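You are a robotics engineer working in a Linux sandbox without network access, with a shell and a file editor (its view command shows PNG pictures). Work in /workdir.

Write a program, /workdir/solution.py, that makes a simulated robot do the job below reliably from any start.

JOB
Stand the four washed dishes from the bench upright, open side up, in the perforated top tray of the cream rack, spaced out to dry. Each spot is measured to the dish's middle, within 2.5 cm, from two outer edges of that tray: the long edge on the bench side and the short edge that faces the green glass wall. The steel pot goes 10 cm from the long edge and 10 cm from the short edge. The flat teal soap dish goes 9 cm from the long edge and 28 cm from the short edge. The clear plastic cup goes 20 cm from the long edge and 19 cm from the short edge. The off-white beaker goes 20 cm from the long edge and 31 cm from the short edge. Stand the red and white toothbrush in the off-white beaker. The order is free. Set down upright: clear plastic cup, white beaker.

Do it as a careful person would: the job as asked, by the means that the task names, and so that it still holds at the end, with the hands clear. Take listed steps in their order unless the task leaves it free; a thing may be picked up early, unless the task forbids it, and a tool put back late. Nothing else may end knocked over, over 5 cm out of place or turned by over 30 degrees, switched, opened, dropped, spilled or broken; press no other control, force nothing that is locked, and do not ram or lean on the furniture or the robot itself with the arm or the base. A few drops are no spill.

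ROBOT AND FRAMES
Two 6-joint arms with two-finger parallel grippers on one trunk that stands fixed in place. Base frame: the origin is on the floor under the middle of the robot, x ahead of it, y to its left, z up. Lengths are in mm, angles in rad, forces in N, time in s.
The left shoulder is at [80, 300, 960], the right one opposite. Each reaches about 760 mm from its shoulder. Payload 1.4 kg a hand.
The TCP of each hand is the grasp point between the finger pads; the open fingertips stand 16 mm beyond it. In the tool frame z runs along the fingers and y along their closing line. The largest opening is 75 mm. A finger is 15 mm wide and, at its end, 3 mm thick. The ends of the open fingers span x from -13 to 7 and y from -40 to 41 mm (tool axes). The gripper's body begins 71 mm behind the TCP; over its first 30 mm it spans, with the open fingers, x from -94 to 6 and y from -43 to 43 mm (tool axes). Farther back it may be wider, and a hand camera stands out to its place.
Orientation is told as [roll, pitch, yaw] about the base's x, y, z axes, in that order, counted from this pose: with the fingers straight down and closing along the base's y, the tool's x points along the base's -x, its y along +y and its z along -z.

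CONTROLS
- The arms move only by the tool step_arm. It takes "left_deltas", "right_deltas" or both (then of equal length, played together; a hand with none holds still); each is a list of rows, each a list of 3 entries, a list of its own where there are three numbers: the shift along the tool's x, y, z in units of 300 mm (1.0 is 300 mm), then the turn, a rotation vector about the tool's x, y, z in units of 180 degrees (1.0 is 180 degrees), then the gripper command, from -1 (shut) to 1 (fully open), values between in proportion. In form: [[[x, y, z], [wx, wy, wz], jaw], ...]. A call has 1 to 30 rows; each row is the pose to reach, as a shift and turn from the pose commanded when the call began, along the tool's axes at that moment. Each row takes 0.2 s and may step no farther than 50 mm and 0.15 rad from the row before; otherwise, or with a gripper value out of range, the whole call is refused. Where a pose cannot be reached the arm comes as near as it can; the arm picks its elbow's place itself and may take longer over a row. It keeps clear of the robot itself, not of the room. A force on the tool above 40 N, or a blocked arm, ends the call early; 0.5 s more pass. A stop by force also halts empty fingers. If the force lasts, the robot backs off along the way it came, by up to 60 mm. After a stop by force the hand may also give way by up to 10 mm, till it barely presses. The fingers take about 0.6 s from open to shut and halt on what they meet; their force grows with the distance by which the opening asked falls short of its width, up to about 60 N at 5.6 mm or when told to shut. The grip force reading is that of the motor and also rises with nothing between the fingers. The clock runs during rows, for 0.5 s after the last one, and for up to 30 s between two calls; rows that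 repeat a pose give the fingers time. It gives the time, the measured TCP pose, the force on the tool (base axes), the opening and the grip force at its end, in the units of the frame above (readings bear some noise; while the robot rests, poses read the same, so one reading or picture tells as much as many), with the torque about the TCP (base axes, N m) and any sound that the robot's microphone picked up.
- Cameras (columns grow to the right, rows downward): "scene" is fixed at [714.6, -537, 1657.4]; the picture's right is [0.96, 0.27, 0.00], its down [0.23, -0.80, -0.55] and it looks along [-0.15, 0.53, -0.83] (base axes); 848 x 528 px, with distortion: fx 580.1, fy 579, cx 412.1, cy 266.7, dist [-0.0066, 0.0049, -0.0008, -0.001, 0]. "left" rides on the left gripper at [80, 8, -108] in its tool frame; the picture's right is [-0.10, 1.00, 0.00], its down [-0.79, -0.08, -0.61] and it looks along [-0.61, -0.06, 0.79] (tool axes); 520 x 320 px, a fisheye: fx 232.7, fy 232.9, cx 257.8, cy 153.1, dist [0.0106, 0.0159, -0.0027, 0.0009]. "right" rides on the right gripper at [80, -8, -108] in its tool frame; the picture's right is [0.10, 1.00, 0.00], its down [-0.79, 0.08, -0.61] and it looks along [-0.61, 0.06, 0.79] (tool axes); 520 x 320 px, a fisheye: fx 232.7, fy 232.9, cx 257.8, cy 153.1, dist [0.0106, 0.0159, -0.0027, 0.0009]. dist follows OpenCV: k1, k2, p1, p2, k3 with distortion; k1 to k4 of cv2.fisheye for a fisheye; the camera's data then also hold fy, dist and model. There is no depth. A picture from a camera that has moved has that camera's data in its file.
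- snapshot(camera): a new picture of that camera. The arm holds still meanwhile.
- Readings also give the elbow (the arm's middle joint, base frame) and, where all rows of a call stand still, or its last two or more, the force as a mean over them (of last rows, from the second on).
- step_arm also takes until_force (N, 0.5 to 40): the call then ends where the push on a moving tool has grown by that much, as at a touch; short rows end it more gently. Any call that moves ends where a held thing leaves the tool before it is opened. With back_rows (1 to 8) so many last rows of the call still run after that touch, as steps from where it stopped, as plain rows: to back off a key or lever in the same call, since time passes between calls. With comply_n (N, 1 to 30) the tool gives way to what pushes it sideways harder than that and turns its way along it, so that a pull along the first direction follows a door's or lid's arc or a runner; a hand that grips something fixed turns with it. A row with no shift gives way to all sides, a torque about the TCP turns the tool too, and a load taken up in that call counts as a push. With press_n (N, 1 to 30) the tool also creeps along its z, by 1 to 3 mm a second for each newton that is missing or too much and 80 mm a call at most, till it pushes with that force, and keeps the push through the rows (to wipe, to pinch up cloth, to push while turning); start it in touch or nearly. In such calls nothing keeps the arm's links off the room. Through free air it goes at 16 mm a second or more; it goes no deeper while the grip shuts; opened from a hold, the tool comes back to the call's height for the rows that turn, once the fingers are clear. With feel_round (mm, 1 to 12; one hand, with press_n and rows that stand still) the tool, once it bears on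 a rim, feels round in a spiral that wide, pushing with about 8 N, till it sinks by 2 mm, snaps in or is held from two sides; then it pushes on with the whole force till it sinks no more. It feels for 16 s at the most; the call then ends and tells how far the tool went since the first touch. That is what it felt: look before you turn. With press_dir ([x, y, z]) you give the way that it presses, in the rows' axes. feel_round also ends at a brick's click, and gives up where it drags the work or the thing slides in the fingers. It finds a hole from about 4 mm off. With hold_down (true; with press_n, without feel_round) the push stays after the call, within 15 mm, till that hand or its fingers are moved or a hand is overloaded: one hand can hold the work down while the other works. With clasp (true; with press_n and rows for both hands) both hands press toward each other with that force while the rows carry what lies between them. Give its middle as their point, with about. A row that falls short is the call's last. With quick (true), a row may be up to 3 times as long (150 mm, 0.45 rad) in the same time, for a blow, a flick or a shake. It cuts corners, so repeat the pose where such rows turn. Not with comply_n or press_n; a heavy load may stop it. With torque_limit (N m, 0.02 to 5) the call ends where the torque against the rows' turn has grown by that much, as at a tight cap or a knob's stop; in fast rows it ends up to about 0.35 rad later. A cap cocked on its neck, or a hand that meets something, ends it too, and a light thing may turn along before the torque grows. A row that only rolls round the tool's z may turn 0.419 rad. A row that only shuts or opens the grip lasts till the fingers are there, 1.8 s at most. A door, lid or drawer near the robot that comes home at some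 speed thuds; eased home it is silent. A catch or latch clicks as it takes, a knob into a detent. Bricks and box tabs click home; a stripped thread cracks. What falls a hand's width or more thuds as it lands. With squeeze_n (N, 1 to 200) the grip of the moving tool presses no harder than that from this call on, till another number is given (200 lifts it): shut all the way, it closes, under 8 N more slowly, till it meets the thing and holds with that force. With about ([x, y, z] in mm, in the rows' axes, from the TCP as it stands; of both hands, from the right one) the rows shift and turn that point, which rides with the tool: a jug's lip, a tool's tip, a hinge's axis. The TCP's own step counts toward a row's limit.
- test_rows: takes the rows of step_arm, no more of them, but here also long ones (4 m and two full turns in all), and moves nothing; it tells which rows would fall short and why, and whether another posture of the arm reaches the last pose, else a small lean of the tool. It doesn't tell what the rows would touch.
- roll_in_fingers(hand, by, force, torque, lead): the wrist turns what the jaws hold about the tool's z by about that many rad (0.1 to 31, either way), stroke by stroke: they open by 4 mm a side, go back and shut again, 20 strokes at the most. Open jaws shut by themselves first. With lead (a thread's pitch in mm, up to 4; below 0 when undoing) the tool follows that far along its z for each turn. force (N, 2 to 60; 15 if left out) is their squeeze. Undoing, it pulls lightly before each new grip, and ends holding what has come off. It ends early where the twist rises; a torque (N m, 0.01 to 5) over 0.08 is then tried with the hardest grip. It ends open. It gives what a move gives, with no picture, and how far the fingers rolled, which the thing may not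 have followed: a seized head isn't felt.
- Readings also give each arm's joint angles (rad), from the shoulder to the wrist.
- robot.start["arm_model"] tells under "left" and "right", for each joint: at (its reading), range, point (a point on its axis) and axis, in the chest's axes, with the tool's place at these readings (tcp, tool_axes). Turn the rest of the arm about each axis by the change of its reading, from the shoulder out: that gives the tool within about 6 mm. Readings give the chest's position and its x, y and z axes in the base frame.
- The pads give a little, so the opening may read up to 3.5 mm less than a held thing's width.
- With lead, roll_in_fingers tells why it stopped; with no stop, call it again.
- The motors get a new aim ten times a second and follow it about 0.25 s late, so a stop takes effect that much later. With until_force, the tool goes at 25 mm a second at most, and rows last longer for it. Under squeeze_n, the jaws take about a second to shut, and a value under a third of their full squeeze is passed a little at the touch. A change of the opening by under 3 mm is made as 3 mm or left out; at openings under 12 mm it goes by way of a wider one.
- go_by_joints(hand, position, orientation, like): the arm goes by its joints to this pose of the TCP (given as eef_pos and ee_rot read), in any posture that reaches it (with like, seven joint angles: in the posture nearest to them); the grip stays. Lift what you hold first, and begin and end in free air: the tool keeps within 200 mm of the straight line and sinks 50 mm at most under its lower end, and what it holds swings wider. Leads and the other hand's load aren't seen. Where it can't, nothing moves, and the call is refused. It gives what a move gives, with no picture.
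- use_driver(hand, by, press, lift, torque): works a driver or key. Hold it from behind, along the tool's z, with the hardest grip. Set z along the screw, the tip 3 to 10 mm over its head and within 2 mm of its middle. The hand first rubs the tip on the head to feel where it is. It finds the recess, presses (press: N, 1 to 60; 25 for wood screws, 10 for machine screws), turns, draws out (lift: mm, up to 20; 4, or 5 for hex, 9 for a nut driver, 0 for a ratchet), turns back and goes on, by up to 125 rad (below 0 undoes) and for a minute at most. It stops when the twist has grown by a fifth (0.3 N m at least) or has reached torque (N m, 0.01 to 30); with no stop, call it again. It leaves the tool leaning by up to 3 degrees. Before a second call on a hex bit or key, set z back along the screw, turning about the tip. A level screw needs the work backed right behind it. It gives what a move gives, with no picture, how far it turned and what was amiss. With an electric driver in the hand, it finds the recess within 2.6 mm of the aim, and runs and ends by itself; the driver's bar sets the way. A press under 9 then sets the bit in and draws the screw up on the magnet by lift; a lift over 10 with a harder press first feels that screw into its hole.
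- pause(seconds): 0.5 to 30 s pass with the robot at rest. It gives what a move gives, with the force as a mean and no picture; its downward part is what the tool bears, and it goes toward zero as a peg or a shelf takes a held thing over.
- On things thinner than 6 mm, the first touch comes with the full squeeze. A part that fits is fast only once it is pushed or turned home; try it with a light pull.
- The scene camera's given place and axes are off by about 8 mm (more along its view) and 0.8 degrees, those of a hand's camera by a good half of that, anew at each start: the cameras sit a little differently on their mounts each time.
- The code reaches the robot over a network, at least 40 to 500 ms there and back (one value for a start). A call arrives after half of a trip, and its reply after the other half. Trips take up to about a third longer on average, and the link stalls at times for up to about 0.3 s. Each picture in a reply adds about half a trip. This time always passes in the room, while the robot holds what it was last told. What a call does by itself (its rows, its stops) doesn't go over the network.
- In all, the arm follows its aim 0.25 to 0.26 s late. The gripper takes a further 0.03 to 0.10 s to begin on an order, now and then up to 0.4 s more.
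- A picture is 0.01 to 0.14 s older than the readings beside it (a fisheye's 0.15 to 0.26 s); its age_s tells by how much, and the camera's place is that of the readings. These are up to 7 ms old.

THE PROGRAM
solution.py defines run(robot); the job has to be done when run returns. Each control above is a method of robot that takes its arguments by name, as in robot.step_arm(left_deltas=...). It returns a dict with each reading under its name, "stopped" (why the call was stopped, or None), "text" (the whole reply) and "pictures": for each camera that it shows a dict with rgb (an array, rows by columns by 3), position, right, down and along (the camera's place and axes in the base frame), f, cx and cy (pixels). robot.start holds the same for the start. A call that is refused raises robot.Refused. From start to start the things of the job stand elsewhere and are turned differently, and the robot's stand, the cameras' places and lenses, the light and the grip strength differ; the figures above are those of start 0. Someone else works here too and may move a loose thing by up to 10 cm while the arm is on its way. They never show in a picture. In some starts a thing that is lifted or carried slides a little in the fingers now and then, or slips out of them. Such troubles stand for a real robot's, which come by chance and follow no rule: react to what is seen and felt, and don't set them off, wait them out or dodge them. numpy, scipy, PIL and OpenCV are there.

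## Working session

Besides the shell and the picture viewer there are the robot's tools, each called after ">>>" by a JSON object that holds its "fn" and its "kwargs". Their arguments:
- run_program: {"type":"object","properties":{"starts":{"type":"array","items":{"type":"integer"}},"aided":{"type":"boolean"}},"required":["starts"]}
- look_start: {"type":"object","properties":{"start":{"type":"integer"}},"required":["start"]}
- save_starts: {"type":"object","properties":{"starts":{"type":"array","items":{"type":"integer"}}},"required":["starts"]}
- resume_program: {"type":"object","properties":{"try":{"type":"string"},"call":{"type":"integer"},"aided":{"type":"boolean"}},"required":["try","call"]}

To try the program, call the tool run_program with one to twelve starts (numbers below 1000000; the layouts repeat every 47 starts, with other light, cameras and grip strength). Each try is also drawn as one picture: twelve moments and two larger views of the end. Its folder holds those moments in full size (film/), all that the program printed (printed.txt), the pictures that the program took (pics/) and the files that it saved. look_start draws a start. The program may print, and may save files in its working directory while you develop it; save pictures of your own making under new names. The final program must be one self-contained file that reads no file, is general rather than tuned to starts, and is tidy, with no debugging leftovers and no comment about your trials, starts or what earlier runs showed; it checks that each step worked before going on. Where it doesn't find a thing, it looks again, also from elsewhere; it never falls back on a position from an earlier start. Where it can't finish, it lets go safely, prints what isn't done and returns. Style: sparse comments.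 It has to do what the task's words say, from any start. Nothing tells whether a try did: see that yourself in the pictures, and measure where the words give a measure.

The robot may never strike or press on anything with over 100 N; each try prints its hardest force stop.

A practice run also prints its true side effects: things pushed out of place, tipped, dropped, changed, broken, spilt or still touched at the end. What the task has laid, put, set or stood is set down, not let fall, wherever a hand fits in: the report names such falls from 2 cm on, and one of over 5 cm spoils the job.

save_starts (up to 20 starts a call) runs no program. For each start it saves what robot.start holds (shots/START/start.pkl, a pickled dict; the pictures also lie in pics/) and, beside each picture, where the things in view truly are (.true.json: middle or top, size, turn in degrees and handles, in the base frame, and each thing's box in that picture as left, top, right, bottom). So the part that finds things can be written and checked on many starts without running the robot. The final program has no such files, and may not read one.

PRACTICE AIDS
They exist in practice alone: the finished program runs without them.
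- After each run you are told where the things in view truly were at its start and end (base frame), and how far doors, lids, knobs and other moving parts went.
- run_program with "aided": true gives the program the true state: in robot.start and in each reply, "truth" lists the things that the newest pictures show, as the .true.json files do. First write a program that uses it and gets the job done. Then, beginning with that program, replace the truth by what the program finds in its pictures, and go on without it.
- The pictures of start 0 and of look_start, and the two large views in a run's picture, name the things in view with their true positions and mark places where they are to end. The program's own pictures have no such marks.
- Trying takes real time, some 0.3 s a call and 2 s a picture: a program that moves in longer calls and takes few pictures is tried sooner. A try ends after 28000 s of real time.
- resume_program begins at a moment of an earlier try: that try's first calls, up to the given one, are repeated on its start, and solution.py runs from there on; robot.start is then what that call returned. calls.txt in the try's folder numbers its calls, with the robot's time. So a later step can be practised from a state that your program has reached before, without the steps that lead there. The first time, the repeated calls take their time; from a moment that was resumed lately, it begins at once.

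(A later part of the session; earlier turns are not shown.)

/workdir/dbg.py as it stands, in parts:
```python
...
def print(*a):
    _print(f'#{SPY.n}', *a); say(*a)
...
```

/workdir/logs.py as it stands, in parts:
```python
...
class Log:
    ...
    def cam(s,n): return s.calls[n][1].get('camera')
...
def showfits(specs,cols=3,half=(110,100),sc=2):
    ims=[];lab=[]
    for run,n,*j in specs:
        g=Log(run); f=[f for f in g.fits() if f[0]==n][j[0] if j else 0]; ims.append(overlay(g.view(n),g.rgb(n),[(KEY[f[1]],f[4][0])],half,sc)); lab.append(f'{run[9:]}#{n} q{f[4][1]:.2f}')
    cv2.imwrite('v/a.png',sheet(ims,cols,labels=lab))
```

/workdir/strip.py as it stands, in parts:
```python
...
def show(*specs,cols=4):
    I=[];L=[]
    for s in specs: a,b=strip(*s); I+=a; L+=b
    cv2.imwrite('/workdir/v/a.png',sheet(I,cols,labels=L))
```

>>> {"fn": "run_program", "kwargs": {"starts": [2360,2411,2459,2507,2557,2605,2654,2705,2753,2802], "aided": true}}

```text
start 2360: the program ran to its end; ended at 884 s after 395 calls; force stops 0; side effects: brush cup tipped; picture: runs/023_start2360/film.png
truly, at the start (base frame, mm): steel pot middle [678.0, -260.0, 826.0], turned -90.0 degrees; top rack tray top [390.0, -50.0, 820.0], turned -90.0 degrees; soap dish middle [745.0, 254.0, 808.0], turned -90.0 degrees; clear dosing cup middle [647.0, -110.0, 835.0], turned -90.0 degrees; white beaker middle [628.0, 79.0, 843.0], turned 20.0 degrees; old toothbrush middle [665.0, -47.0, 805.0], turned -90.0 degrees; yellow bench drawer middle [754.0, -347.0, 669.0], slid to 0.0 (shut 0.0, open 330.0); green bench drawer middle [754.0, 200.0, 669.0], slid to 0.0 (shut 0.0, open 330.0)
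truly, at the end (base frame, mm): steel pot middle [678.0, -260.0, 826.0], turned -90.0 degrees; top rack tray top [382.0, -45.0, 820.0], turned -93.0 degrees; soap dish middle [432.0, 46.0, 828.0], turned -93.0 degrees; clear dosing cup middle [320.0, -44.0, 855.0], turned -32.0 degrees; white beaker middle [113.0, 464.0, 29.0], turned 71.0 degrees; old toothbrush middle [658.0, -83.0, 805.0], turned 92.0 degrees
truly, parts that move: yellow bench drawer slides from 0 (shut) to 330 (open) mm: 0 at the start, 0 to 0 on the way, 0 at the end; green bench drawer slides from 0 (shut) to 330 (open) mm: 0 at the start, 0 to 0 on the way, -0 at the end; frosted sliding door slides from 0 (shut) to 650 (open) mm: 650 at the start, 650 to 650 on the way, 650 at the end
#144 the right arm is held up by something
#159 the right arm is held up by something
#197 the beaker is not where it seemed to be
#206 the beaker is not where it seemed to be
#215 the beaker lies the other way round
#224 the beaker is not where it seemed to be
#240 the fingers missed the beaker
#249 the beaker is not where it seemed to be
#288 the beaker lies the other way round
#297 the beaker lies the other way round
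#306 the beaker lies the other way round
#315 the beaker lies the other way round
#324 the beaker lies the other way round
#339 the fingers missed the beaker
#354 the fingers missed the beaker
#363 the beaker is not where it seemed to be
#381 the fingers missed the beaker
#390 the beaker lies the other way round
#395 Not in place: beaker, toothbrush, steel pot
#395 time 1252 cpu 259

start 2411: the program ran to its end; ended at 323 s after 191 calls; force stops 0; side effects: none; picture: runs/023_start2411/film.png
truly, at the start (base frame, mm): steel pot middle [678.0, -260.0, 826.0], turned -90.0 degrees; top rack tray top [390.0, -50.0, 820.0], turned -90.0 degrees; soap dish middle [692.0, 228.0, 808.0], turned -90.0 degrees; clear dosing cup middle [647.0, -110.0, 835.0], turned -90.0 degrees; white beaker middle [648.0, 33.0, 843.0], turned -80.0 degrees; old toothbrush middle [665.0, -47.0, 805.0], turned -90.0 degrees; yellow bench drawer middle [754.0, -347.0, 669.0], slid to 0.0 (shut 0.0, open 330.0); green bench drawer middle [754.0, 200.0, 669.0], slid to 0.0 (shut 0.0, open 330.0)
truly, at the end (base frame, mm): steel pot middle [425.0, -135.0, 846.0], turned -50.0 degrees; top rack tray top [390.0, -50.0, 820.0], turned -90.0 degrees; soap dish middle [432.0, 36.0, 828.0], turned -91.0 degrees; clear dosing cup middle [325.0, -50.0, 855.0], turned -70.0 degrees; white beaker middle [325.0, 72.0, 863.0], turned -79.0 degrees; old toothbrush middle [304.0, 77.0, 904.0], turned -105.0 degrees; frosted sliding door middle [61.0, -777.0, 1021.0], slid to 650.0 (shut 0.0, open 650.0)
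truly, parts that move: yellow bench drawer slides from 0 (shut) to 330 (open) mm: 0 at the start, 0 to 0 on the way, 0 at the end; green bench drawer slides from 0 (shut) to 330 (open) mm: 0 at the start, 0 to 0 on the way, 0 at the end; frosted sliding door slides from 0 (shut) to 650 (open) mm: 650 at the start, 650 to 650 on the way, 650 at the end
#191 Everything is in place.
#191 time 435 cpu 43

start 2459: the program ran to its end; ended at 644 s after 344 calls; force stops 0; side effects: none; picture: runs/023_start2459/film.png
truly, at the start (base frame, mm): steel pot middle [678.0, -260.0, 826.0], turned -90.0 degrees; top rack tray top [390.0, -50.0, 820.0], turned -90.0 degrees; soap dish middle [729.0, 230.0, 808.0], turned -90.0 degrees; clear dosing cup middle [647.0, -110.0, 835.0], turned -90.0 degrees; white beaker middle [679.0, 83.0, 843.0], turned 147.0 degrees; old toothbrush middle [665.0, -47.0, 805.0], turned -90.0 degrees; yellow bench drawer middle [754.0, -347.0, 669.0], slid to 0.0 (shut 0.0, open 330.0); green bench drawer middle [754.0, 200.0, 669.0], slid to 0.0 (shut 0.0, open 330.0)
truly, at the end (base frame, mm): steel pot middle [426.0, -140.0, 846.0], turned -48.0 degrees; top rack tray top [390.0, -50.0, 820.0], turned -90.0 degrees; soap dish middle [437.0, 36.0, 828.0], turned -90.0 degrees; clear dosing cup middle [325.0, -50.0, 855.0], turned -89.0 degrees; white beaker middle [306.0, 93.0, 863.0], turned 81.0 degrees; old toothbrush middle [325.0, 80.0, 903.0], turned 84.0 degrees
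truly, parts that move: yellow bench drawer slides from 0 (shut) to 330 (open) mm: 0 at the start, 0 to 0 on the way, 0 at the end; green bench drawer slides from 0 (shut) to 330 (open) mm: 0 at the start, 0 to 0 on the way, 0 at the end; frosted sliding door slides from 0 (shut) to 650 (open) mm: 650 at the start, 650 to 650 on the way, 650 at the end
#165 the beaker is not where it seemed to be
#174 the beaker is not where it seemed to be
#192 the fingers missed the beaker
#210 the fingers missed the beaker
#219 the beaker is not where it seemed to be
#234 the fingers missed the beaker
#246 the beaker is not where it seemed to be
#255 the beaker lies the other way round
#264 the toothbrush has been moved
#276 the beaker is not where it seemed to be
#300 the beaker lies the other way round
#309 the beaker is not where it seemed to be
#344 Not in place: beaker, toothbrush
#344 time 845 cpu 125

start 2507: the program ran to its end; ended at 304 s after 191 calls; force stops 0; side effects: none; picture: runs/023_start2507/film.png
truly, at the start (base frame, mm): steel pot middle [678.0, -260.0, 826.0], turned -90.0 degrees; top rack tray top [390.0, -50.0, 820.0], turned -90.0 degrees; soap dish middle [624.0, 219.0, 808.0], turned -90.0 degrees; clear dosing cup middle [647.0, -110.0, 835.0], turned -90.0 degrees; white beaker middle [678.0, 39.0, 843.0], turned 158.0 degrees; old toothbrush middle [665.0, -47.0, 805.0], turned -90.0 degrees; yellow bench drawer middle [754.0, -347.0, 669.0], slid to 0.0 (shut 0.0, open 330.0); green bench drawer middle [754.0, 200.0, 669.0], slid to 0.0 (shut 0.0, open 330.0)
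truly, at the end (base frame, mm): steel pot middle [426.0, -139.0, 846.0], turned -36.0 degrees; top rack tray top [390.0, -50.0, 820.0], turned -90.0 degrees; soap dish middle [435.0, 39.0, 828.0], turned -89.0 degrees; clear dosing cup middle [327.0, -49.0, 855.0], turned -90.0 degrees; white beaker middle [331.0, 68.0, 863.0], turned 89.0 degrees; old toothbrush middle [338.0, 45.0, 902.0], turned 74.0 degrees
truly, parts that move: yellow bench drawer slides from 0 (shut) to 330 (open) mm: 0 at the start, 0 to 0 on the way, 0 at the end; green bench drawer slides from 0 (shut) to 330 (open) mm: 0 at the start, 0 to 0 on the way, 0 at the end
#191 Everything is in place.
#191 time 416 cpu 44

start 2557: the program ran to its end; ended at 402 s after 213 calls; force stops 0; side effects: none; picture: runs/023_start2557/film.png
truly, at the start (base frame, mm): steel pot middle [678.0, -260.0, 826.0], turned -90.0 degrees; top rack tray top [390.0, -50.0, 820.0], turned -90.0 degrees; soap dish middle [621.0, 280.0, 808.0], turned -90.0 degrees; clear dosing cup middle [647.0, -110.0, 835.0], turned -90.0 degrees; white beaker middle [689.0, 64.0, 843.0], turned -93.0 degrees; old toothbrush middle [665.0, -47.0, 805.0], turned -90.0 degrees; yellow bench drawer middle [754.0, -347.0, 669.0], slid to 0.0 (shut 0.0, open 330.0); green bench drawer middle [754.0, 200.0, 669.0], slid to 0.0 (shut 0.0, open 330.0)
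truly, at the end (base frame, mm): steel pot middle [426.0, -138.0, 846.0], turned -40.0 degrees; top rack tray top [390.0, -50.0, 820.0], turned -90.0 degrees; soap dish middle [436.0, 35.0, 828.0], turned -89.0 degrees; clear dosing cup middle [323.0, -53.0, 855.0], turned -88.0 degrees; white beaker middle [328.0, 70.0, 863.0], turned -143.0 degrees; old toothbrush middle [311.0, 81.0, 904.0], turned -132.0 degrees; frosted sliding door middle [61.0, -777.0, 1021.0], slid to 650.0 (shut 0.0, open 650.0)
truly, parts that move: yellow bench drawer slides from 0 (shut) to 330 (open) mm: 0 at the start, 0 to 0 on the way, 0 at the end; green bench drawer slides from 0 (shut) to 330 (open) mm: 0 at the start, 0 to 0 on the way, 0 at the end; frosted sliding door slides from 0 (shut) to 650 (open) mm: 650 at the start, 650 to 650 on the way, 650 at the end
#140 the fingers missed the toothbrush
#213 Everything is in place.
#213 time 517 cpu 44

start 2605: the program ran to its end; ended at 362 s after 197 calls; force stops 0; side effects: none; picture: runs/023_start2605/film.png
truly, at the start (base frame, mm): steel pot middle [678.0, -260.0, 826.0], turned -90.0 degrees; top rack tray top [390.0, -50.0, 820.0], turned -90.0 degrees; soap dish middle [735.0, 256.0, 808.0], turned -90.0 degrees; clear dosing cup middle [647.0, -110.0, 835.0], turned -90.0 degrees; white beaker middle [644.0, 96.0, 843.0], turned -166.0 degrees; old toothbrush middle [665.0, -47.0, 805.0], turned -90.0 degrees; yellow bench drawer middle [754.0, -347.0, 669.0], slid to 0.0 (shut 0.0, open 330.0); green bench drawer middle [754.0, 200.0, 669.0], slid to 0.0 (shut 0.0, open 330.0)
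truly, at the end (base frame, mm): steel pot middle [425.0, -139.0, 846.0], turned -51.0 degrees; top rack tray top [390.0, -50.0, 820.0], turned -90.0 degrees; soap dish middle [437.0, 37.0, 828.0], turned -91.0 degrees; clear dosing cup middle [323.0, -53.0, 855.0], turned -100.0 degrees; white beaker middle [334.0, 71.0, 863.0], turned -166.0 degrees; old toothbrush middle [313.0, 76.0, 904.0], turned -98.0 degrees
truly, parts that move: yellow bench drawer slides from 0 (shut) to 330 (open) mm: 0 at the start, 0 to 0 on the way, 0 at the end; green bench drawer slides from 0 (shut) to 330 (open) mm: 0 at the start, 0 to 0 on the way, 0 at the end; frosted sliding door slides from 0 (shut) to 650 (open) mm: 650 at the start, 650 to 650 on the way, 650 at the end
#197 Everything is in place.
#197 time 482 cpu 42

start 2654: the program ran to its end; ended at 595 s after 314 calls; force stops 0; side effects: none; picture: runs/023_start2654/film.png
truly, at the start (base frame, mm): steel pot middle [678.0, -160.0, 826.0], turned -90.0 degrees; top rack tray top [390.0, 50.0, 820.0], turned -90.0 degrees; soap dish middle [640.0, 216.0, 808.0], turned -90.0 degrees; clear dosing cup middle [647.0, -10.0, 835.0], turned -90.0 degrees; white beaker middle [761.0, 195.0, 843.0], turned 32.0 degrees; old toothbrush middle [665.0, 53.0, 805.0], turned -90.0 degrees; green bench drawer middle [754.0, 300.0, 669.0], slid to 0.0 (shut 0.0, open 330.0); yellow bench drawer middle [754.0, -247.0, 669.0], slid to 0.0 (shut 0.0, open 330.0)
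truly, at the end (base frame, mm): steel pot middle [425.0, -36.0, 846.0], turned -44.0 degrees; top rack tray top [391.0, 50.0, 820.0], turned -90.0 degrees; soap dish middle [437.0, 131.0, 828.0], turned -34.0 degrees; clear dosing cup middle [328.0, 50.0, 855.0], turned -10.0 degrees; white beaker middle [320.0, 160.0, 863.0], turned -51.0 degrees; old toothbrush middle [348.0, 177.0, 904.0], turned 89.0 degrees
truly, parts that move: green bench drawer slides from 0 (shut) to 330 (open) mm: 0 at the start, 0 to 0 on the way, 0 at the end; yellow bench drawer slides from 0 (shut) to 330 (open) mm: 0 at the start, 0 to 0 on the way, 0 at the end; frosted sliding door slides from 0 (shut) to 650 (open) mm: 650 at the start, 650 to 650 on the way, 650 at the end
#127 the toothbrush has been moved
#151 STOPPED stopped in row 4 (right hand): the held thing left the tool; the commanded pose is now the measured one
#151 the right arm was stopped: stopped in row 4 (right hand): the held thing left the tool; the commanded pose is now the measured one
#182 the right arm is held up by something
#309 the beaker is not where it seemed to be
#314 Not in place: beaker, toothbrush
#314 time 819 cpu 97

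start 2705: the program ran to its end; ended at 321 s after 192 calls; force stops 0; side effects: none; picture: runs/023_start2705/film.png
truly, at the start (base frame, mm): steel pot middle [678.0, -210.0, 826.0], turned -90.0 degrees; top rack tray top [390.0, 0.0, 820.0], turned -90.0 degrees; soap dish middle [658.0, 351.0, 808.0], turned -90.0 degrees; clear dosing cup middle [647.0, -60.0, 835.0], turned -90.0 degrees; white beaker middle [699.0, 87.0, 843.0], turned -169.0 degrees; old toothbrush middle [665.0, 3.0, 805.0], turned -90.0 degrees; yellow bench drawer middle [754.0, -297.0, 669.0], slid to 0.0 (shut 0.0, open 330.0); green bench drawer middle [754.0, 250.0, 669.0], slid to 0.0 (shut 0.0, open 330.0)
truly, at the end (base frame, mm): steel pot middle [429.0, -92.0, 846.0], turned -50.0 degrees; top rack tray top [390.0, 0.0, 820.0], turned -90.0 degrees; soap dish middle [437.0, 87.0, 828.0], turned -91.0 degrees; clear dosing cup middle [326.0, -2.0, 855.0], turned -60.0 degrees; white beaker middle [330.0, 119.0, 863.0], turned 152.0 degrees; old toothbrush middle [310.0, 122.0, 905.0], turned -109.0 degrees; frosted sliding door middle [61.0, -727.0, 1021.0], slid to 650.0 (shut 0.0, open 650.0)
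truly, parts that move: yellow bench drawer slides from 0 (shut) to 330 (open) mm: 0 at the start, 0 to 0 on the way, 0 at the end; green bench drawer slides from 0 (shut) to 330 (open) mm: 0 at the start, 0 to 0 on the way, 0 at the end; frosted sliding door slides from 0 (shut) to 650 (open) mm: 650 at the start, 650 to 650 on the way, 650 at the end
#192 Everything is in place.
#192 time 438 cpu 41

start 2753: the program ran to its end; ended at 327 s after 205 calls; force stops 0; side effects: none; picture: runs/023_start2753/film.png
truly, at the start (base frame, mm): steel pot middle [678.0, -260.0, 826.0], turned -90.0 degrees; top rack tray top [390.0, -50.0, 820.0], turned -90.0 degrees; soap dish middle [604.0, 115.0, 808.0], turned -90.0 degrees; clear dosing cup middle [647.0, -110.0, 835.0], turned -90.0 degrees; white beaker middle [697.0, 59.0, 843.0], turned 164.0 degrees; old toothbrush middle [665.0, -47.0, 805.0], turned -90.0 degrees; yellow bench drawer middle [754.0, -347.0, 669.0], slid to 0.0 (shut 0.0, open 330.0); green bench drawer middle [754.0, 200.0, 669.0], slid to 0.0 (shut 0.0, open 330.0)
truly, at the end (base frame, mm): steel pot middle [425.0, -140.0, 846.0], turned -74.0 degrees; top rack tray top [390.0, -50.0, 820.0], turned -90.0 degrees; soap dish middle [437.0, 40.0, 828.0], turned -90.0 degrees; clear dosing cup middle [321.0, -52.0, 855.0], turned -89.0 degrees; white beaker middle [332.0, 70.0, 863.0], turned 114.0 degrees; old toothbrush middle [348.0, 53.0, 903.0], turned 79.0 degrees; frosted sliding door middle [61.0, -777.0, 1021.0], slid to 650.0 (shut 0.0, open 650.0)
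truly, parts that move: yellow bench drawer slides from 0 (shut) to 330 (open) mm: 0 at the start, 0 to 0 on the way, 0 at the end; green bench drawer slides from 0 (shut) to 330 (open) mm: 0 at the start, 0 to 0 on the way, 0 at the end; frosted sliding door slides from 0 (shut) to 650 (open) mm: 650 at the start, 650 to 650 on the way, 650 at the end
#40 the soap dish has been moved
#205 Everything is in place.
#205 time 451 cpu 45

start 2802: the program ran to its end; ended at 386 s after 200 calls; force stops 0; side effects: none; picture: runs/023_start2802/film.png
truly, at the start (base frame, mm): steel pot middle [678.0, -210.0, 826.0], turned -90.0 degrees; top rack tray top [390.0, 0.0, 820.0], turned -90.0 degrees; soap dish middle [594.0, 333.0, 808.0], turned -90.0 degrees; clear dosing cup middle [647.0, -60.0, 835.0], turned -90.0 degrees; white beaker middle [704.0, 159.0, 843.0], turned 174.0 degrees; old toothbrush middle [665.0, 3.0, 805.0], turned -90.0 degrees; yellow bench drawer middle [754.0, -297.0, 669.0], slid to 0.0 (shut 0.0, open 330.0); green bench drawer middle [754.0, 250.0, 669.0], slid to 0.0 (shut 0.0, open 330.0)
truly, at the end (base frame, mm): steel pot middle [428.0, -89.0, 846.0], turned -34.0 degrees; top rack tray top [390.0, 0.0, 820.0], turned -90.0 degrees; soap dish middle [434.0, 95.0, 828.0], turned -91.0 degrees; clear dosing cup middle [326.0, 0.0, 855.0], turned -40.0 degrees; white beaker middle [332.0, 118.0, 863.0], turned 103.0 degrees; old toothbrush middle [342.0, 96.0, 902.0], turned 76.0 degrees; frosted sliding door middle [61.0, -727.0, 1021.0], slid to 650.0 (shut 0.0, open 650.0)
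truly, parts that move: yellow bench drawer slides from 0 (shut) to 330 (open) mm: 0 at the start, 0 to 0 on the way, 0 at the end; green bench drawer slides from 0 (shut) to 330 (open) mm: 0 at the start, 0 to 0 on the way, 0 at the end; frosted sliding door slides from 0 (shut) to 650 (open) mm: 650 at the start, 650 to 650 on the way, 650 at the end
#67 the steel pot has been moved
#200 Everything is in place.
#200 time 551 cpu 43
```

```bash
cd /workdir; awk '{split($1,a,"#"); if (a[2]>=118 && a[2]<=200) print}' runs/023_start2360/dbg.txt | cut -c1-260; cat strip.py logs.py
```

```text
#118    send 2 miss [-0.2 -1.   1.6] F [-0.6, -0.5, -1.9] gap 74.9
#119    send 18 miss [ 0.  -0.6  2.6] F [0.5, 1.2, -0.1] gap 74.9
#120 SURVEY [('dish', [44.0, 88.0, 0.0], 'err [-1.5  1.2  0.5] tilt 0/0'), ('beaker', [-67.0, 120.0, 0.0], 'err [-1.3 -1.5 -0.8] tilt 0/0'), ('pot', [287.0, -210.0, -20.0], 'err [-0.6  0.1 -0.2] tilt 0/0'), ('toothbrush', [273.0, 0.0, -20.0], 'err [-1.8  0.2  
#120 PLAN toothbrush ('right', 'firm True open 34 place 3.0 tilt 33 askew 0', [-39.0, 0.0, 18.0])
#121    send 12 miss [-2.5 -0.8 -0.4] F [-11.9, -2.9, -2.9] gap 34.7
#122    send 6 miss [2.3 1.5 1. ] F [-13.9, -7.8, -2.2] gap 34.7
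#124 fit 1 toothbrush q 0.37 seen 15 ev 3.7 moved [1.8 5.1 3.  0.  0.  0.2] err [0.1 5.2 3. ] tilt 90/90
#125    send 3 miss [ 0.8 -0.1  0.5] F [-5.6, -2.8, -0.7] gap 34.7
#127 fit 1 toothbrush q 0.39 seen 15 ev 4.0 moved [ 2.9 -1.4  4.9  0.   0.   0.2] err [2.9 3.8 8. ] tilt 90/90
#128    send 2 miss [ 0.7 -1.1 -0. ] F [-15.3, -7.1, -0.1] gap 34.7
#129    send 1 miss [ 1.1 -0.7 -0.7] F [-11.0, -4.4, -0.7] gap 34.7
#130    send 2 miss [ 0.8 -0.6  0.1] F [7.5, 5.6, 0.2] gap 34.7
#131    send 1 miss [ 0.2 -1.7 -1.1] F [8.3, 4.7, 3.6] gap 34.7
#132    send 1 miss [-0.4 -1.8  2. ] F [11.1, 5.8, 1.9] gap 34.7
#133    send 1 miss [-0.5 -0.9 -0.4] F [-13.9, -6.6, 0.1] gap 34.7
#133 down [-1.  -2.8 -5.6]
#134    send 1 miss [ 0.5 -2.2  0.2] F [-3.6, -2.5, -0.7] gap 6.2
#134 grip 0 gap 6.2 F 25.6 miss [ 0.5 -2.2  0.2]
#135    send 11 miss [ 0.7 -0.6  4.5] F [-4.6, -2.1, 2.9] gap 6.2
#137 fit 2 toothbrush q 0.28 seen 14 ev 2.1 moved [-0.6  1.2  0.5  0.4  2.7  0.1] err [5.2 9.5 4.3] tilt 88/85
#137 fit 2 toothbrush q 0.46 seen 12 ev 4.3 moved [-0.7 -5.4  9.5 -0.3 -3.1 -4.5] err [ 5.2  3.2 13.4] tilt 88/89
#138    send 29 miss [-0.3 -1.8 -5.3] F [0.1, 0.3, -1.2] gap 6.2
#139    send 10 miss [0.5 0.2 0.5] F [0.4, 0.9, 0.7] gap 6.2
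#141 fit 2 toothbrush q 0.25 seen 11 ev 1.4 moved [ 0.8  0.9  1.6  0.2 -1.6  0.6] err [-9.1  6.2 19.2] tilt 12/17
#141 fit 2 toothbrush q 0.30 seen 12 ev 2.1 moved [ 1.2  2.8  2.7 -0.2 -2.7  1.9] err [-10.5   4.6  18.8] tilt 12/18
#142    send 1 miss [-0.6  0.2  1.6] F [1.5, 8.4, 2.4] gap 6.2
#143    send 9 miss [-0.4  0.2  2. ] F [0.9, 0.2, 2.4] gap 6.2
#144    send 5 miss [ 1.7  1.5 13.5] F [-1.0, 0.3, 4.2] gap 6.2
#144 the right arm is held up by something
#145    send 5 miss [-0.8 -0.7 -1.3] F [1.2, 6.9, -0.6] gap 6.2
#147 fit 2 toothbrush q 0.33 seen 12 ev 2.5 moved [ 0.5  1.9  0.7  0.2 -0.9  1.3] err [-13.9   4.1  19.5] tilt 11/17
#147 fit 2 toothbrush q 0.34 seen 13 ev 2.9 moved [ 1.6  3.1  1.2  0.1 -1.8  2.1] err [-14.6   3.4  18.3] tilt 11/17
#147 unchanged 0.43 [-67.0, 120.0, 42.0]
#148 TEXT ['heard: thud, thud']
#148    send 29 miss [0.6 1.9 1.8] F [-11.0, -8.9, -2.7] gap 5.9
#149    send 10 miss [1.5 1.8 0.4] F [0.0, 0.2, -0.1] gap 5.9
#151 fit 2 toothbrush q 0.44 seen 13 ev 4.4 moved [-3.6 -1.7  6.5  0.  -6.2 -0.1] err [-4.1 -6.7 12.4] tilt 98/85
#151 fit 2 toothbrush q 0.52 seen 13 ev 5.6 moved [ -0.7  -1.1  12.1   0.8 -12.4   0.5] err [-1.7 -6.  18. ] tilt 98/79
#151 unchanged -0.03 [44.0, 88.0, 8.0]
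#152    send 5 miss [-0.9 -0.3  2.2] F [3.8, 2.4, -2.0] gap 5.9
#154 fit 2 toothbrush q 0.47 seen 13 ev 4.8 moved [ 2.5  0.1  3.8  0.3 -5.2  0.1] err [-2.4 -7.  16.9] tilt 100/78
#154 fit 2 toothbrush q 0.48 seen 13 ev 4.9 moved [ 3.2  0.6  4.2  0.5 -6.1  0.3] err [-1.8 -6.6 17.4] tilt 100/77
#154 unchanged 0.02 [-67.0, 120.0, 42.0]
#155    send 4 miss [-0.9 -0.4  2.9] F [5.5, 3.0, -0.6] gap 5.9
#157 fit 2 toothbrush q 0.47 seen 12 ev 4.4 moved [ 0.   0.3 -0.8  0.   0.4  0.2] err [-3.7 -6.9 16. ] tilt 102/76
#157 fit 2 toothbrush q 0.47 seen 12 ev 4.4 moved [ 0.1  0.3 -0.7  0.1  0.3  0.2] err [-3.6 -6.9 16.1] tilt 102/76
#157 unchanged 0.19 [-66.0, 1.0, 35.0]
#158 TEXT ['heard: thud']
#158    send 4 miss [ 0.  -0.1  6.1] F [3.0, 1.7, -1.1] gap 33.9
#158 grip 34 gap 33.9 F 0.1 miss [ 0.  -0.1  6.1]
#159    send 3 miss [ 2.4  0.9 15.9] F [7.0, 4.1, 1.2] gap 33.9
#159 the right arm is held up by something
#160    send 16 miss [-2.7 -0.7  4.2] F [3.1, -1.5, 3.2] gap 33.9
#161 unchanged -0.05 [-0.0, 0.0, 0.0]
#161 locate soap dish  stayed 0.14 True
#161 locate beaker  stayed 0.16 True
#161 locate clear cup  stayed 0.07 True
#161 SURVEY [('dish', [56.0, 57.0, 0.0], 'err [-0.1  0.   0.5] tilt 0/0'), ('beaker', [9.0, 79.0, 26.0], 'err [ 305.7 -372.6  818.6] tilt 87/88'), ('pot', [305.0, -201.0, -20.0], 'err [-1.8 -2.1 -0.2] tilt 0/0'), ('toothbrush', [275.0, -23.0, -20.0], 'err [-3.
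#161 PLAN soap dish None
#161 PLAN clear cup ('right', 'firm True open 75.0 place 0.0 tilt 0 askew 0', [0.0, 0.0, 40.0])
#162    send 10 miss [-3.1  2.5 -4.4] F [-2.2, -2.2, -1.4] gap 74.9
#163    send 4 miss [-2.9 -1.1 -4.2] F [-0.4, -1.7, 2.0] gap 74.9
#165 fit 1 clear cup q 0.34 seen 27 ev 5.5 moved [-5.2  0.8 -1.   0.   0.   0. ] err [-4.5  1.1 -0.7] tilt 0/0
#166    send 3 miss [-0.2 -0.4 -0.6] F [0.2, -1.1, 1.8] gap 74.9
#168 fit 1 clear cup q 0.37 seen 26 ev 6.2 moved [-0.6  0.7  0.6  0.   0.   0. ] err [-5.2  1.7 -0.1] tilt 0/0
#169    send 2 miss [-0.5 -1.1 -1.6] F [0.7, -0.1, 2.1] gap 74.9
#170    send 1 miss [-0.6 -0.6 -1.7] F [0.2, -1.9, 0.6] gap 74.9
#171    send 3 miss [-1.2 -1.6 -1.8] F [1.5, 1.8, 2.3] gap 74.9
#172    send 1 miss [-2.  -1.5 -2.3] F [-1.2, -1.0, 2.0] gap 56.9
#172 grip 0 gap 56.9 F 7.8 miss [-2.  -1.5 -2.3]
#173    send 9 miss [-2.  -1.5 -3. ] F [0.3, -0.7, -2.2] gap 56.9
#175 fit 2 clear cup q 0.43 seen 18 ev 5.6 moved [ 4.7  0.   0.7  0.5 -2.4 -0.5] err [-1.9  1.  -1.7] tilt 1/2
#175 fit 2 clear cup q 0.43 seen 18 ev 5.5 moved [ 4.4  0.4  0.9  1.8 -2.6  1.3] err [-2.4  0.5 -1.5] tilt 1/2
#176    send 3 miss [ 1.2 -1.  -0.1] F [-6.5, -4.6, -2.5] gap 56.9
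#177    send 2 miss [-0.3 -0.3  1.1] F [-4.8, -4.7, -1.2] gap 56.9
#179 fit 2 clear cup q 0.48 seen 15 ev 5.7 moved [-4.   0.7  1.8 -0.2  2.1  1.2] err [-4.9  2.8 -0.6] tilt 2/2
#179 fit 2 clear cup q 0.48 seen 14 ev 5.3 moved [-4.1  0.6  1.8 -0.4  2.3  0.8] err [-5.   2.9 -0.5] tilt 2/2
#180    send 2 miss [-1.3  1.2  1.1] F [3.7, 1.2, 1.0] gap 56.9
#181    send 6 miss [0.9 2.1 0.1] F [-0.1, 1.1, 1.4] gap 56.9
#182    send 1 miss [-2.8 -0.8 -3.5] F [3.0, 1.8, -0.4] gap 56.9
#183    send 1 miss [-2.7 -1.6 -3.4] F [-2.0, -0.6, -1.8] gap 56.9
#184    send 1 miss [ 0.7 -0.5 -0.5] F [1.8, 1.8, -1.1] gap 56.9
#185    send 4 miss [0.2 0.1 0.4] F [0.0, -0.1, 1.9] gap 56.9
#186    send 1 miss [0.4 0.5 2.4] F [1.4, 1.0, 4.7] gap 56.9
#187    send 1 miss [0.4 0.3 5.7] F [1.4, 1.1, 5.9] gap 56.9
#188    send 1 miss [-0.2  0.7  0.5] F [-1.0, -0.6, 0.9] gap 56.9
#188 down [-0.1  0.9 -1. ]
#189    send 4 miss [-0.4  0.1 -0.5] F [-0.5, -1.0, 1.4] gap 74.9
#189 grip 75.0 gap 74.9 F 0.1 miss [-0.4  0.1 -0.5]
#190    send 3 miss [-0.4 -0.8 -0.6] F [-0.5, 0.2, -1.6] gap 74.9
#191    send 3 miss [-0.1 -0.8  0.5] F [-0.4, -1.6, -2.1] gap 74.9
#192    send 14 miss [-1.5 -3.6  3.4] F [1.0, -0.2, -0.2] gap 74.9
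#193 locate beaker  stayed 0.32 True
#193 SURVEY [('dish', [56.0, 57.0, 0.0], 'err [-0.2  0.1  0.5] tilt 0/0'), ('beaker', [9.0, 79.0, 26.0], 'err [ 305.7 -372.7  818.6] tilt 87/88'), ('pot', [305.0, -201.0, -20.0], 'err [-1.8 -1.9 -0.2] tilt 0/0'), ('toothbrush', [275.0, -23.0, -20.0], 'err [-3.
#193 PLAN soap dish None
#193 PLAN beaker ('left', 'firm True open 75.0 place 4.4 tilt 44 askew 0', [-4.0, 1.0, 67.0])
#194    send 15 miss [0.3 1.5 3.6] F [0.9, -1.2, 1.8] gap 74.9
#195    send 6 miss [-0.2  0.9 -1.1] F [1.4, 0.5, 2.8] gap 74.9
#197 fit 1 beaker q 0.18 seen 19 ev 0.6 moved [-0.  -2.   0.4  1.1  0.  -0. ] err [ 308.5 -372.4  818.7] tilt 87/88
#197 fit 1 beaker q 0.18 seen 22 ev 0.8 moved [-7.8 -2.4  1.3  1.7  0.  -0.1] err [ 302.  -373.5  826.3] tilt 87/88
#197 the beaker is not where it seemed to be
#198    send 4 miss [-0.2  1.  -1.2] F [0.2, 0.4, 1.9] gap 74.9
#198 grip 75.0 gap 74.9 F 0.1 miss [-0.2  1.  -1.2]
#199    send 2 miss [-1.2 -0.2 -3.8] F [0.3, 0.2, -1.8] gap 74.9
#200    send 3 miss [ 1.5 -1.4  4.7] F [5.1, 1.9, 1.5] gap 74.9
from logs import *
def strip(run,ns,cols=4,sc=1.0,half=190):
    g=Log(run); ims=[];lab=[]
    for n in ns:
        if isinstance(n,tuple): n,c=n
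        else: c=(0,0,60)
        im=g.rgb(n)[...,::-1]
        if g.cam(n)=='scene':
            u=g.view(n).project(apply(g.tray,np.array([c],float)))[0]; im=cv2.getRectSubPix(cv2.resize(im,None,fx=1.4,fy=1.4,interpolation=cv2.INTER_CUBIC),(390,300),tuple((u*1.4).tolist()))
        else: im=cv2.copyMakeBorder(cv2.resize(im,(390,240)),30,30,0,0,0)
        ims.append(im); lab.append(f'{run[9:]}#{n}')
    return ims,lab
def show(*specs,cols=4):
    I=[];L=[]
    for s in specs: a,b=strip(*s); I+=a; L+=b
    cv2.imwrite('/workdir/v/a.png',sheet(I,cols,labels=L))
from t_id import *
from t_dims import KEY
import glob
class Log:
    def __init__(s,run):
        s.run=run; s.L=L=pickle.load(open(f'runs/{run}/log.pkl','rb')); s.tray=L['tray']; s.calls={n:(k,kw,r) for n,k,kw,r in L['log']}
        s.truths={}; seen={}; s.reads={}; last=L['start']
        for t in L['start'].get('truth') or []: seen[t['name'].split()[-1]]=t
        for n,k,kw,r in L['log']:
            for t in r.get('truth') or []: seen[t['name'].split()[-1]]=t
            if 'left_eef_pos' in r: last=r
            s.truths[n]=dict(seen); s.reads[n]=last
    def rgb(s,n): k,kw,r=s.calls[n]; return r['pictures'][kw['camera']]['rgb']
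    def cam(s,n): return s.calls[n][1].get('camera')
    def view(s,n):
        h=s.cam(n); v=View(s.calls[n][2]['pictures'][h]); r=s.reads[n]
        if h=='scene':
            v.pose=s.L['scene']
            for i,(a,side) in enumerate((('left',1),('right',-1))):
                q=solve_joints(side,pose_of(r,a)); v.hide(arm_balls(side,q+joint_errors(side,q,s.L['errors'][i]),r[a+'_finger_gap'],True),8)
            return v
        i=int(h=='right'); side=1-2*i; e=s.L['errors'][i]; m=s.L['mounts'][i]
        q=solve_joints(side,v.pose@inverse(m)); v.tool=forward(side,q+joint_errors(side,q,e)); v.pose=v.tool@m@twist(e[9:]); v.gap=r[h+'_finger_gap']
        return v.hide(placed(v.tool,hand_balls(side,v.gap,camera=False)),.5)
    def gauge(s,n):
        tr=s.truths[1]['tray']; return s.tray@inverse(shift(tr['top'])@turn(Z,np.radians(tr['yaw']+90)))
    def centre(s,n,k): return apply(s.gauge(n),np.array([s.truths[n][k]['centre']],float))[0]
    def fits(s): return s.L['fits']
def overlay(v,rgb,items,half=None,sc=2,dim=True):
    im=cv2.resize(rgb[...,::-1],None,fx=sc,fy=sc,interpolation=cv2.INTER_CUBIC); pts=[]
    if dim:
        m=cv2.resize(v.clear,None,fx=sc,fy=sc,interpolation=0); im[cv2.morphologyEx(m,cv2.MORPH_GRADIENT,np.ones((2,2),np.uint8))>0]=(255,128,0)
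    for (th,p),c in zip(items,[(0,255,0),(255,0,255),(0,255,255),(0,0,255),(255,255,0)]):
        P=v.project(apply(p,th.outline(origin(inverse(p)@v.pose))[0].reshape(-1,3))); pts.append(P)
        for u in P: cv2.circle(im,tuple(((u+.5)*sc-.5).round().astype(int).tolist()),1,c,-1)
    if half: c=np.clip((pts[0].min(0)+pts[0].max(0))/2,half,np.array(rgb.shape[1::-1])-half); return cv2.getRectSubPix(im,(int(2*half[0]*sc),int(2*half[1]*sc)),tuple((c*sc).tolist()))
    return im
def showfits(specs,cols=3,half=(110,100),sc=2):
    ims=[];lab=[]
    for run,n,*j in specs:
        g=Log(run); f=[f for f in g.fits() if f[0]==n][j[0] if j else 0]; ims.append(overlay(g.view(n),g.rgb(n),[(KEY[f[1]],f[4][0])],half,sc)); lab.append(f'{run[9:]}#{n} q{f[4][1]:.2f}')
    cv2.imwrite('v/a.png',sheet(ims,cols,labels=lab))
```

View /workdir/runs/023_start2360/film.png

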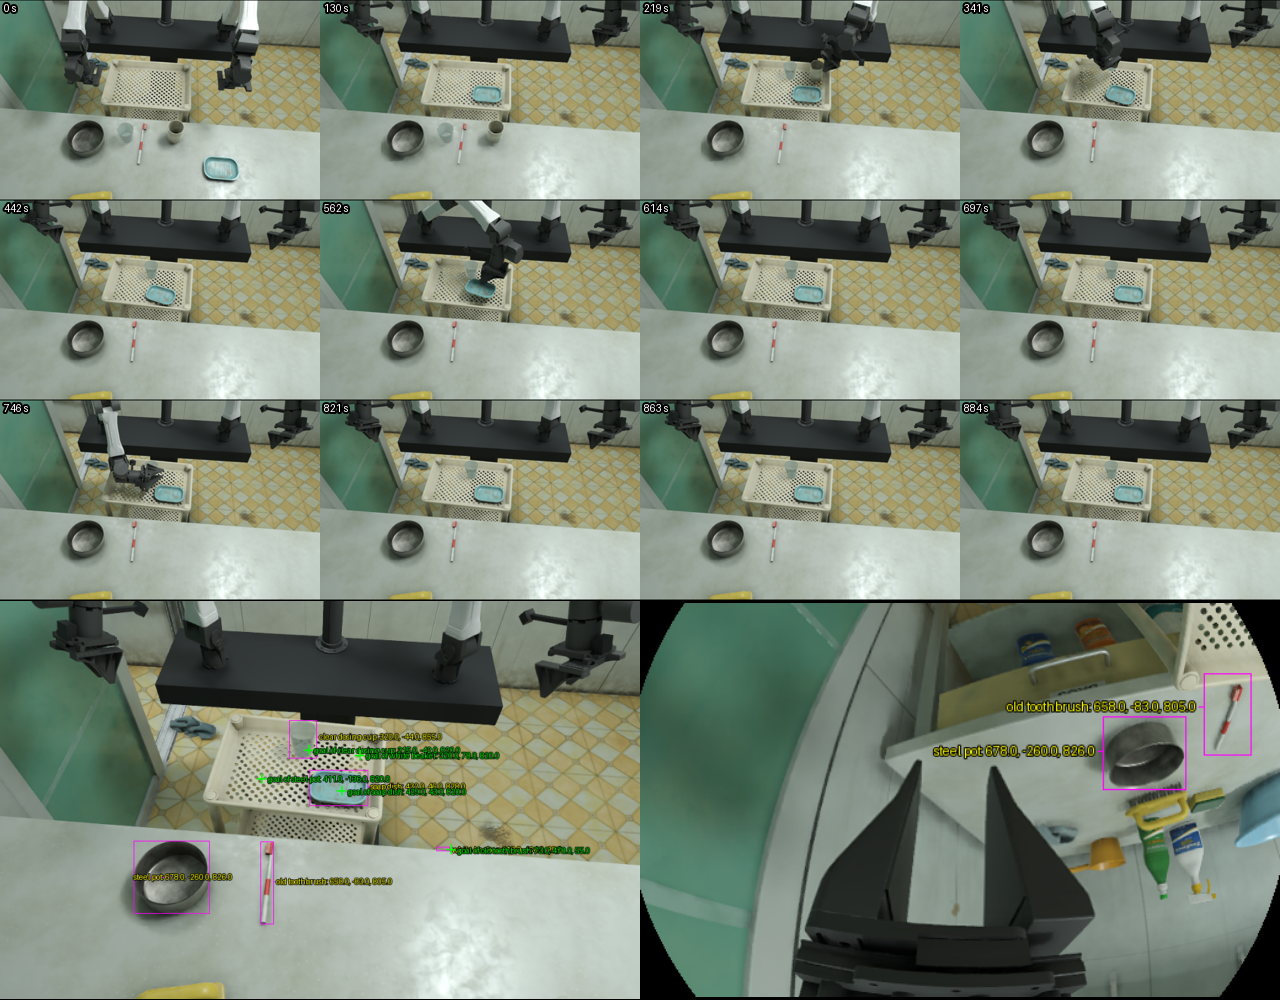

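```bash
cd /workdir && python3 -c "
from logs import *
showfits([('023_start2360',123),('023_start2360',126),('023_start2360',136,0),('023_start2360',136,1),('023_start2360',140,1),('023_start2360',146,1)],cols=3,half=(110,100))
g=Log('023_start2360')
for n in (123,127,136,137,140,141,146,147):
  print(n,g.cam(n),{k:(v['centre'],v.get('tilt'),v.get('yaw')) for k,v in g.truths[n].items() if k in('toothbrush','beaker')})
" && cp v/a.png v/b.png && python3 -c "
from strip import *
show(('023_start2360',[(137,(270,0,0)),140,(141,(-67,120,90)),146,(147,(-67,120,90)),150,151,154]))"
```

```text
123 right {'beaker': ([324.0, 72.0, 863.0], 0, -60.0), 'toothbrush': ([665.0, -47.0, 805.0], 90, -90.0)}
127 scene {'beaker': ([324.0, 72.0, 863.0], 0, -60.0), 'toothbrush': ([665.0, -47.0, 805.0], 90, -90.0)}
136 right {'beaker': ([324.0, 72.0, 863.0], 0, -60.0), 'toothbrush': ([652.0, -59.0, 837.0], 88, -90.0)}
137 scene {'beaker': ([324.0, 72.0, 863.0], 0, -60.0), 'toothbrush': ([652.0, -59.0, 837.0], 88, -90.0)}
140 right {'beaker': ([324.0, 72.0, 863.0], 0, -60.0), 'toothbrush': ([344.0, 43.0, 1002.0], 12, 79.0)}
141 scene {'beaker': ([324.0, 72.0, 863.0], 0, -60.0), 'toothbrush': ([344.0, 43.0, 1002.0], 12, 79.0)}
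146 right {'beaker': ([331.0, 75.0, 863.0], 0, -60.0), 'toothbrush': ([344.0, 55.0, 926.0], 11, 79.0)}
147 scene {'beaker': ([331.0, 75.0, 863.0], 0, -60.0), 'toothbrush': ([344.0, 55.0, 926.0], 11, 79.0)}
```

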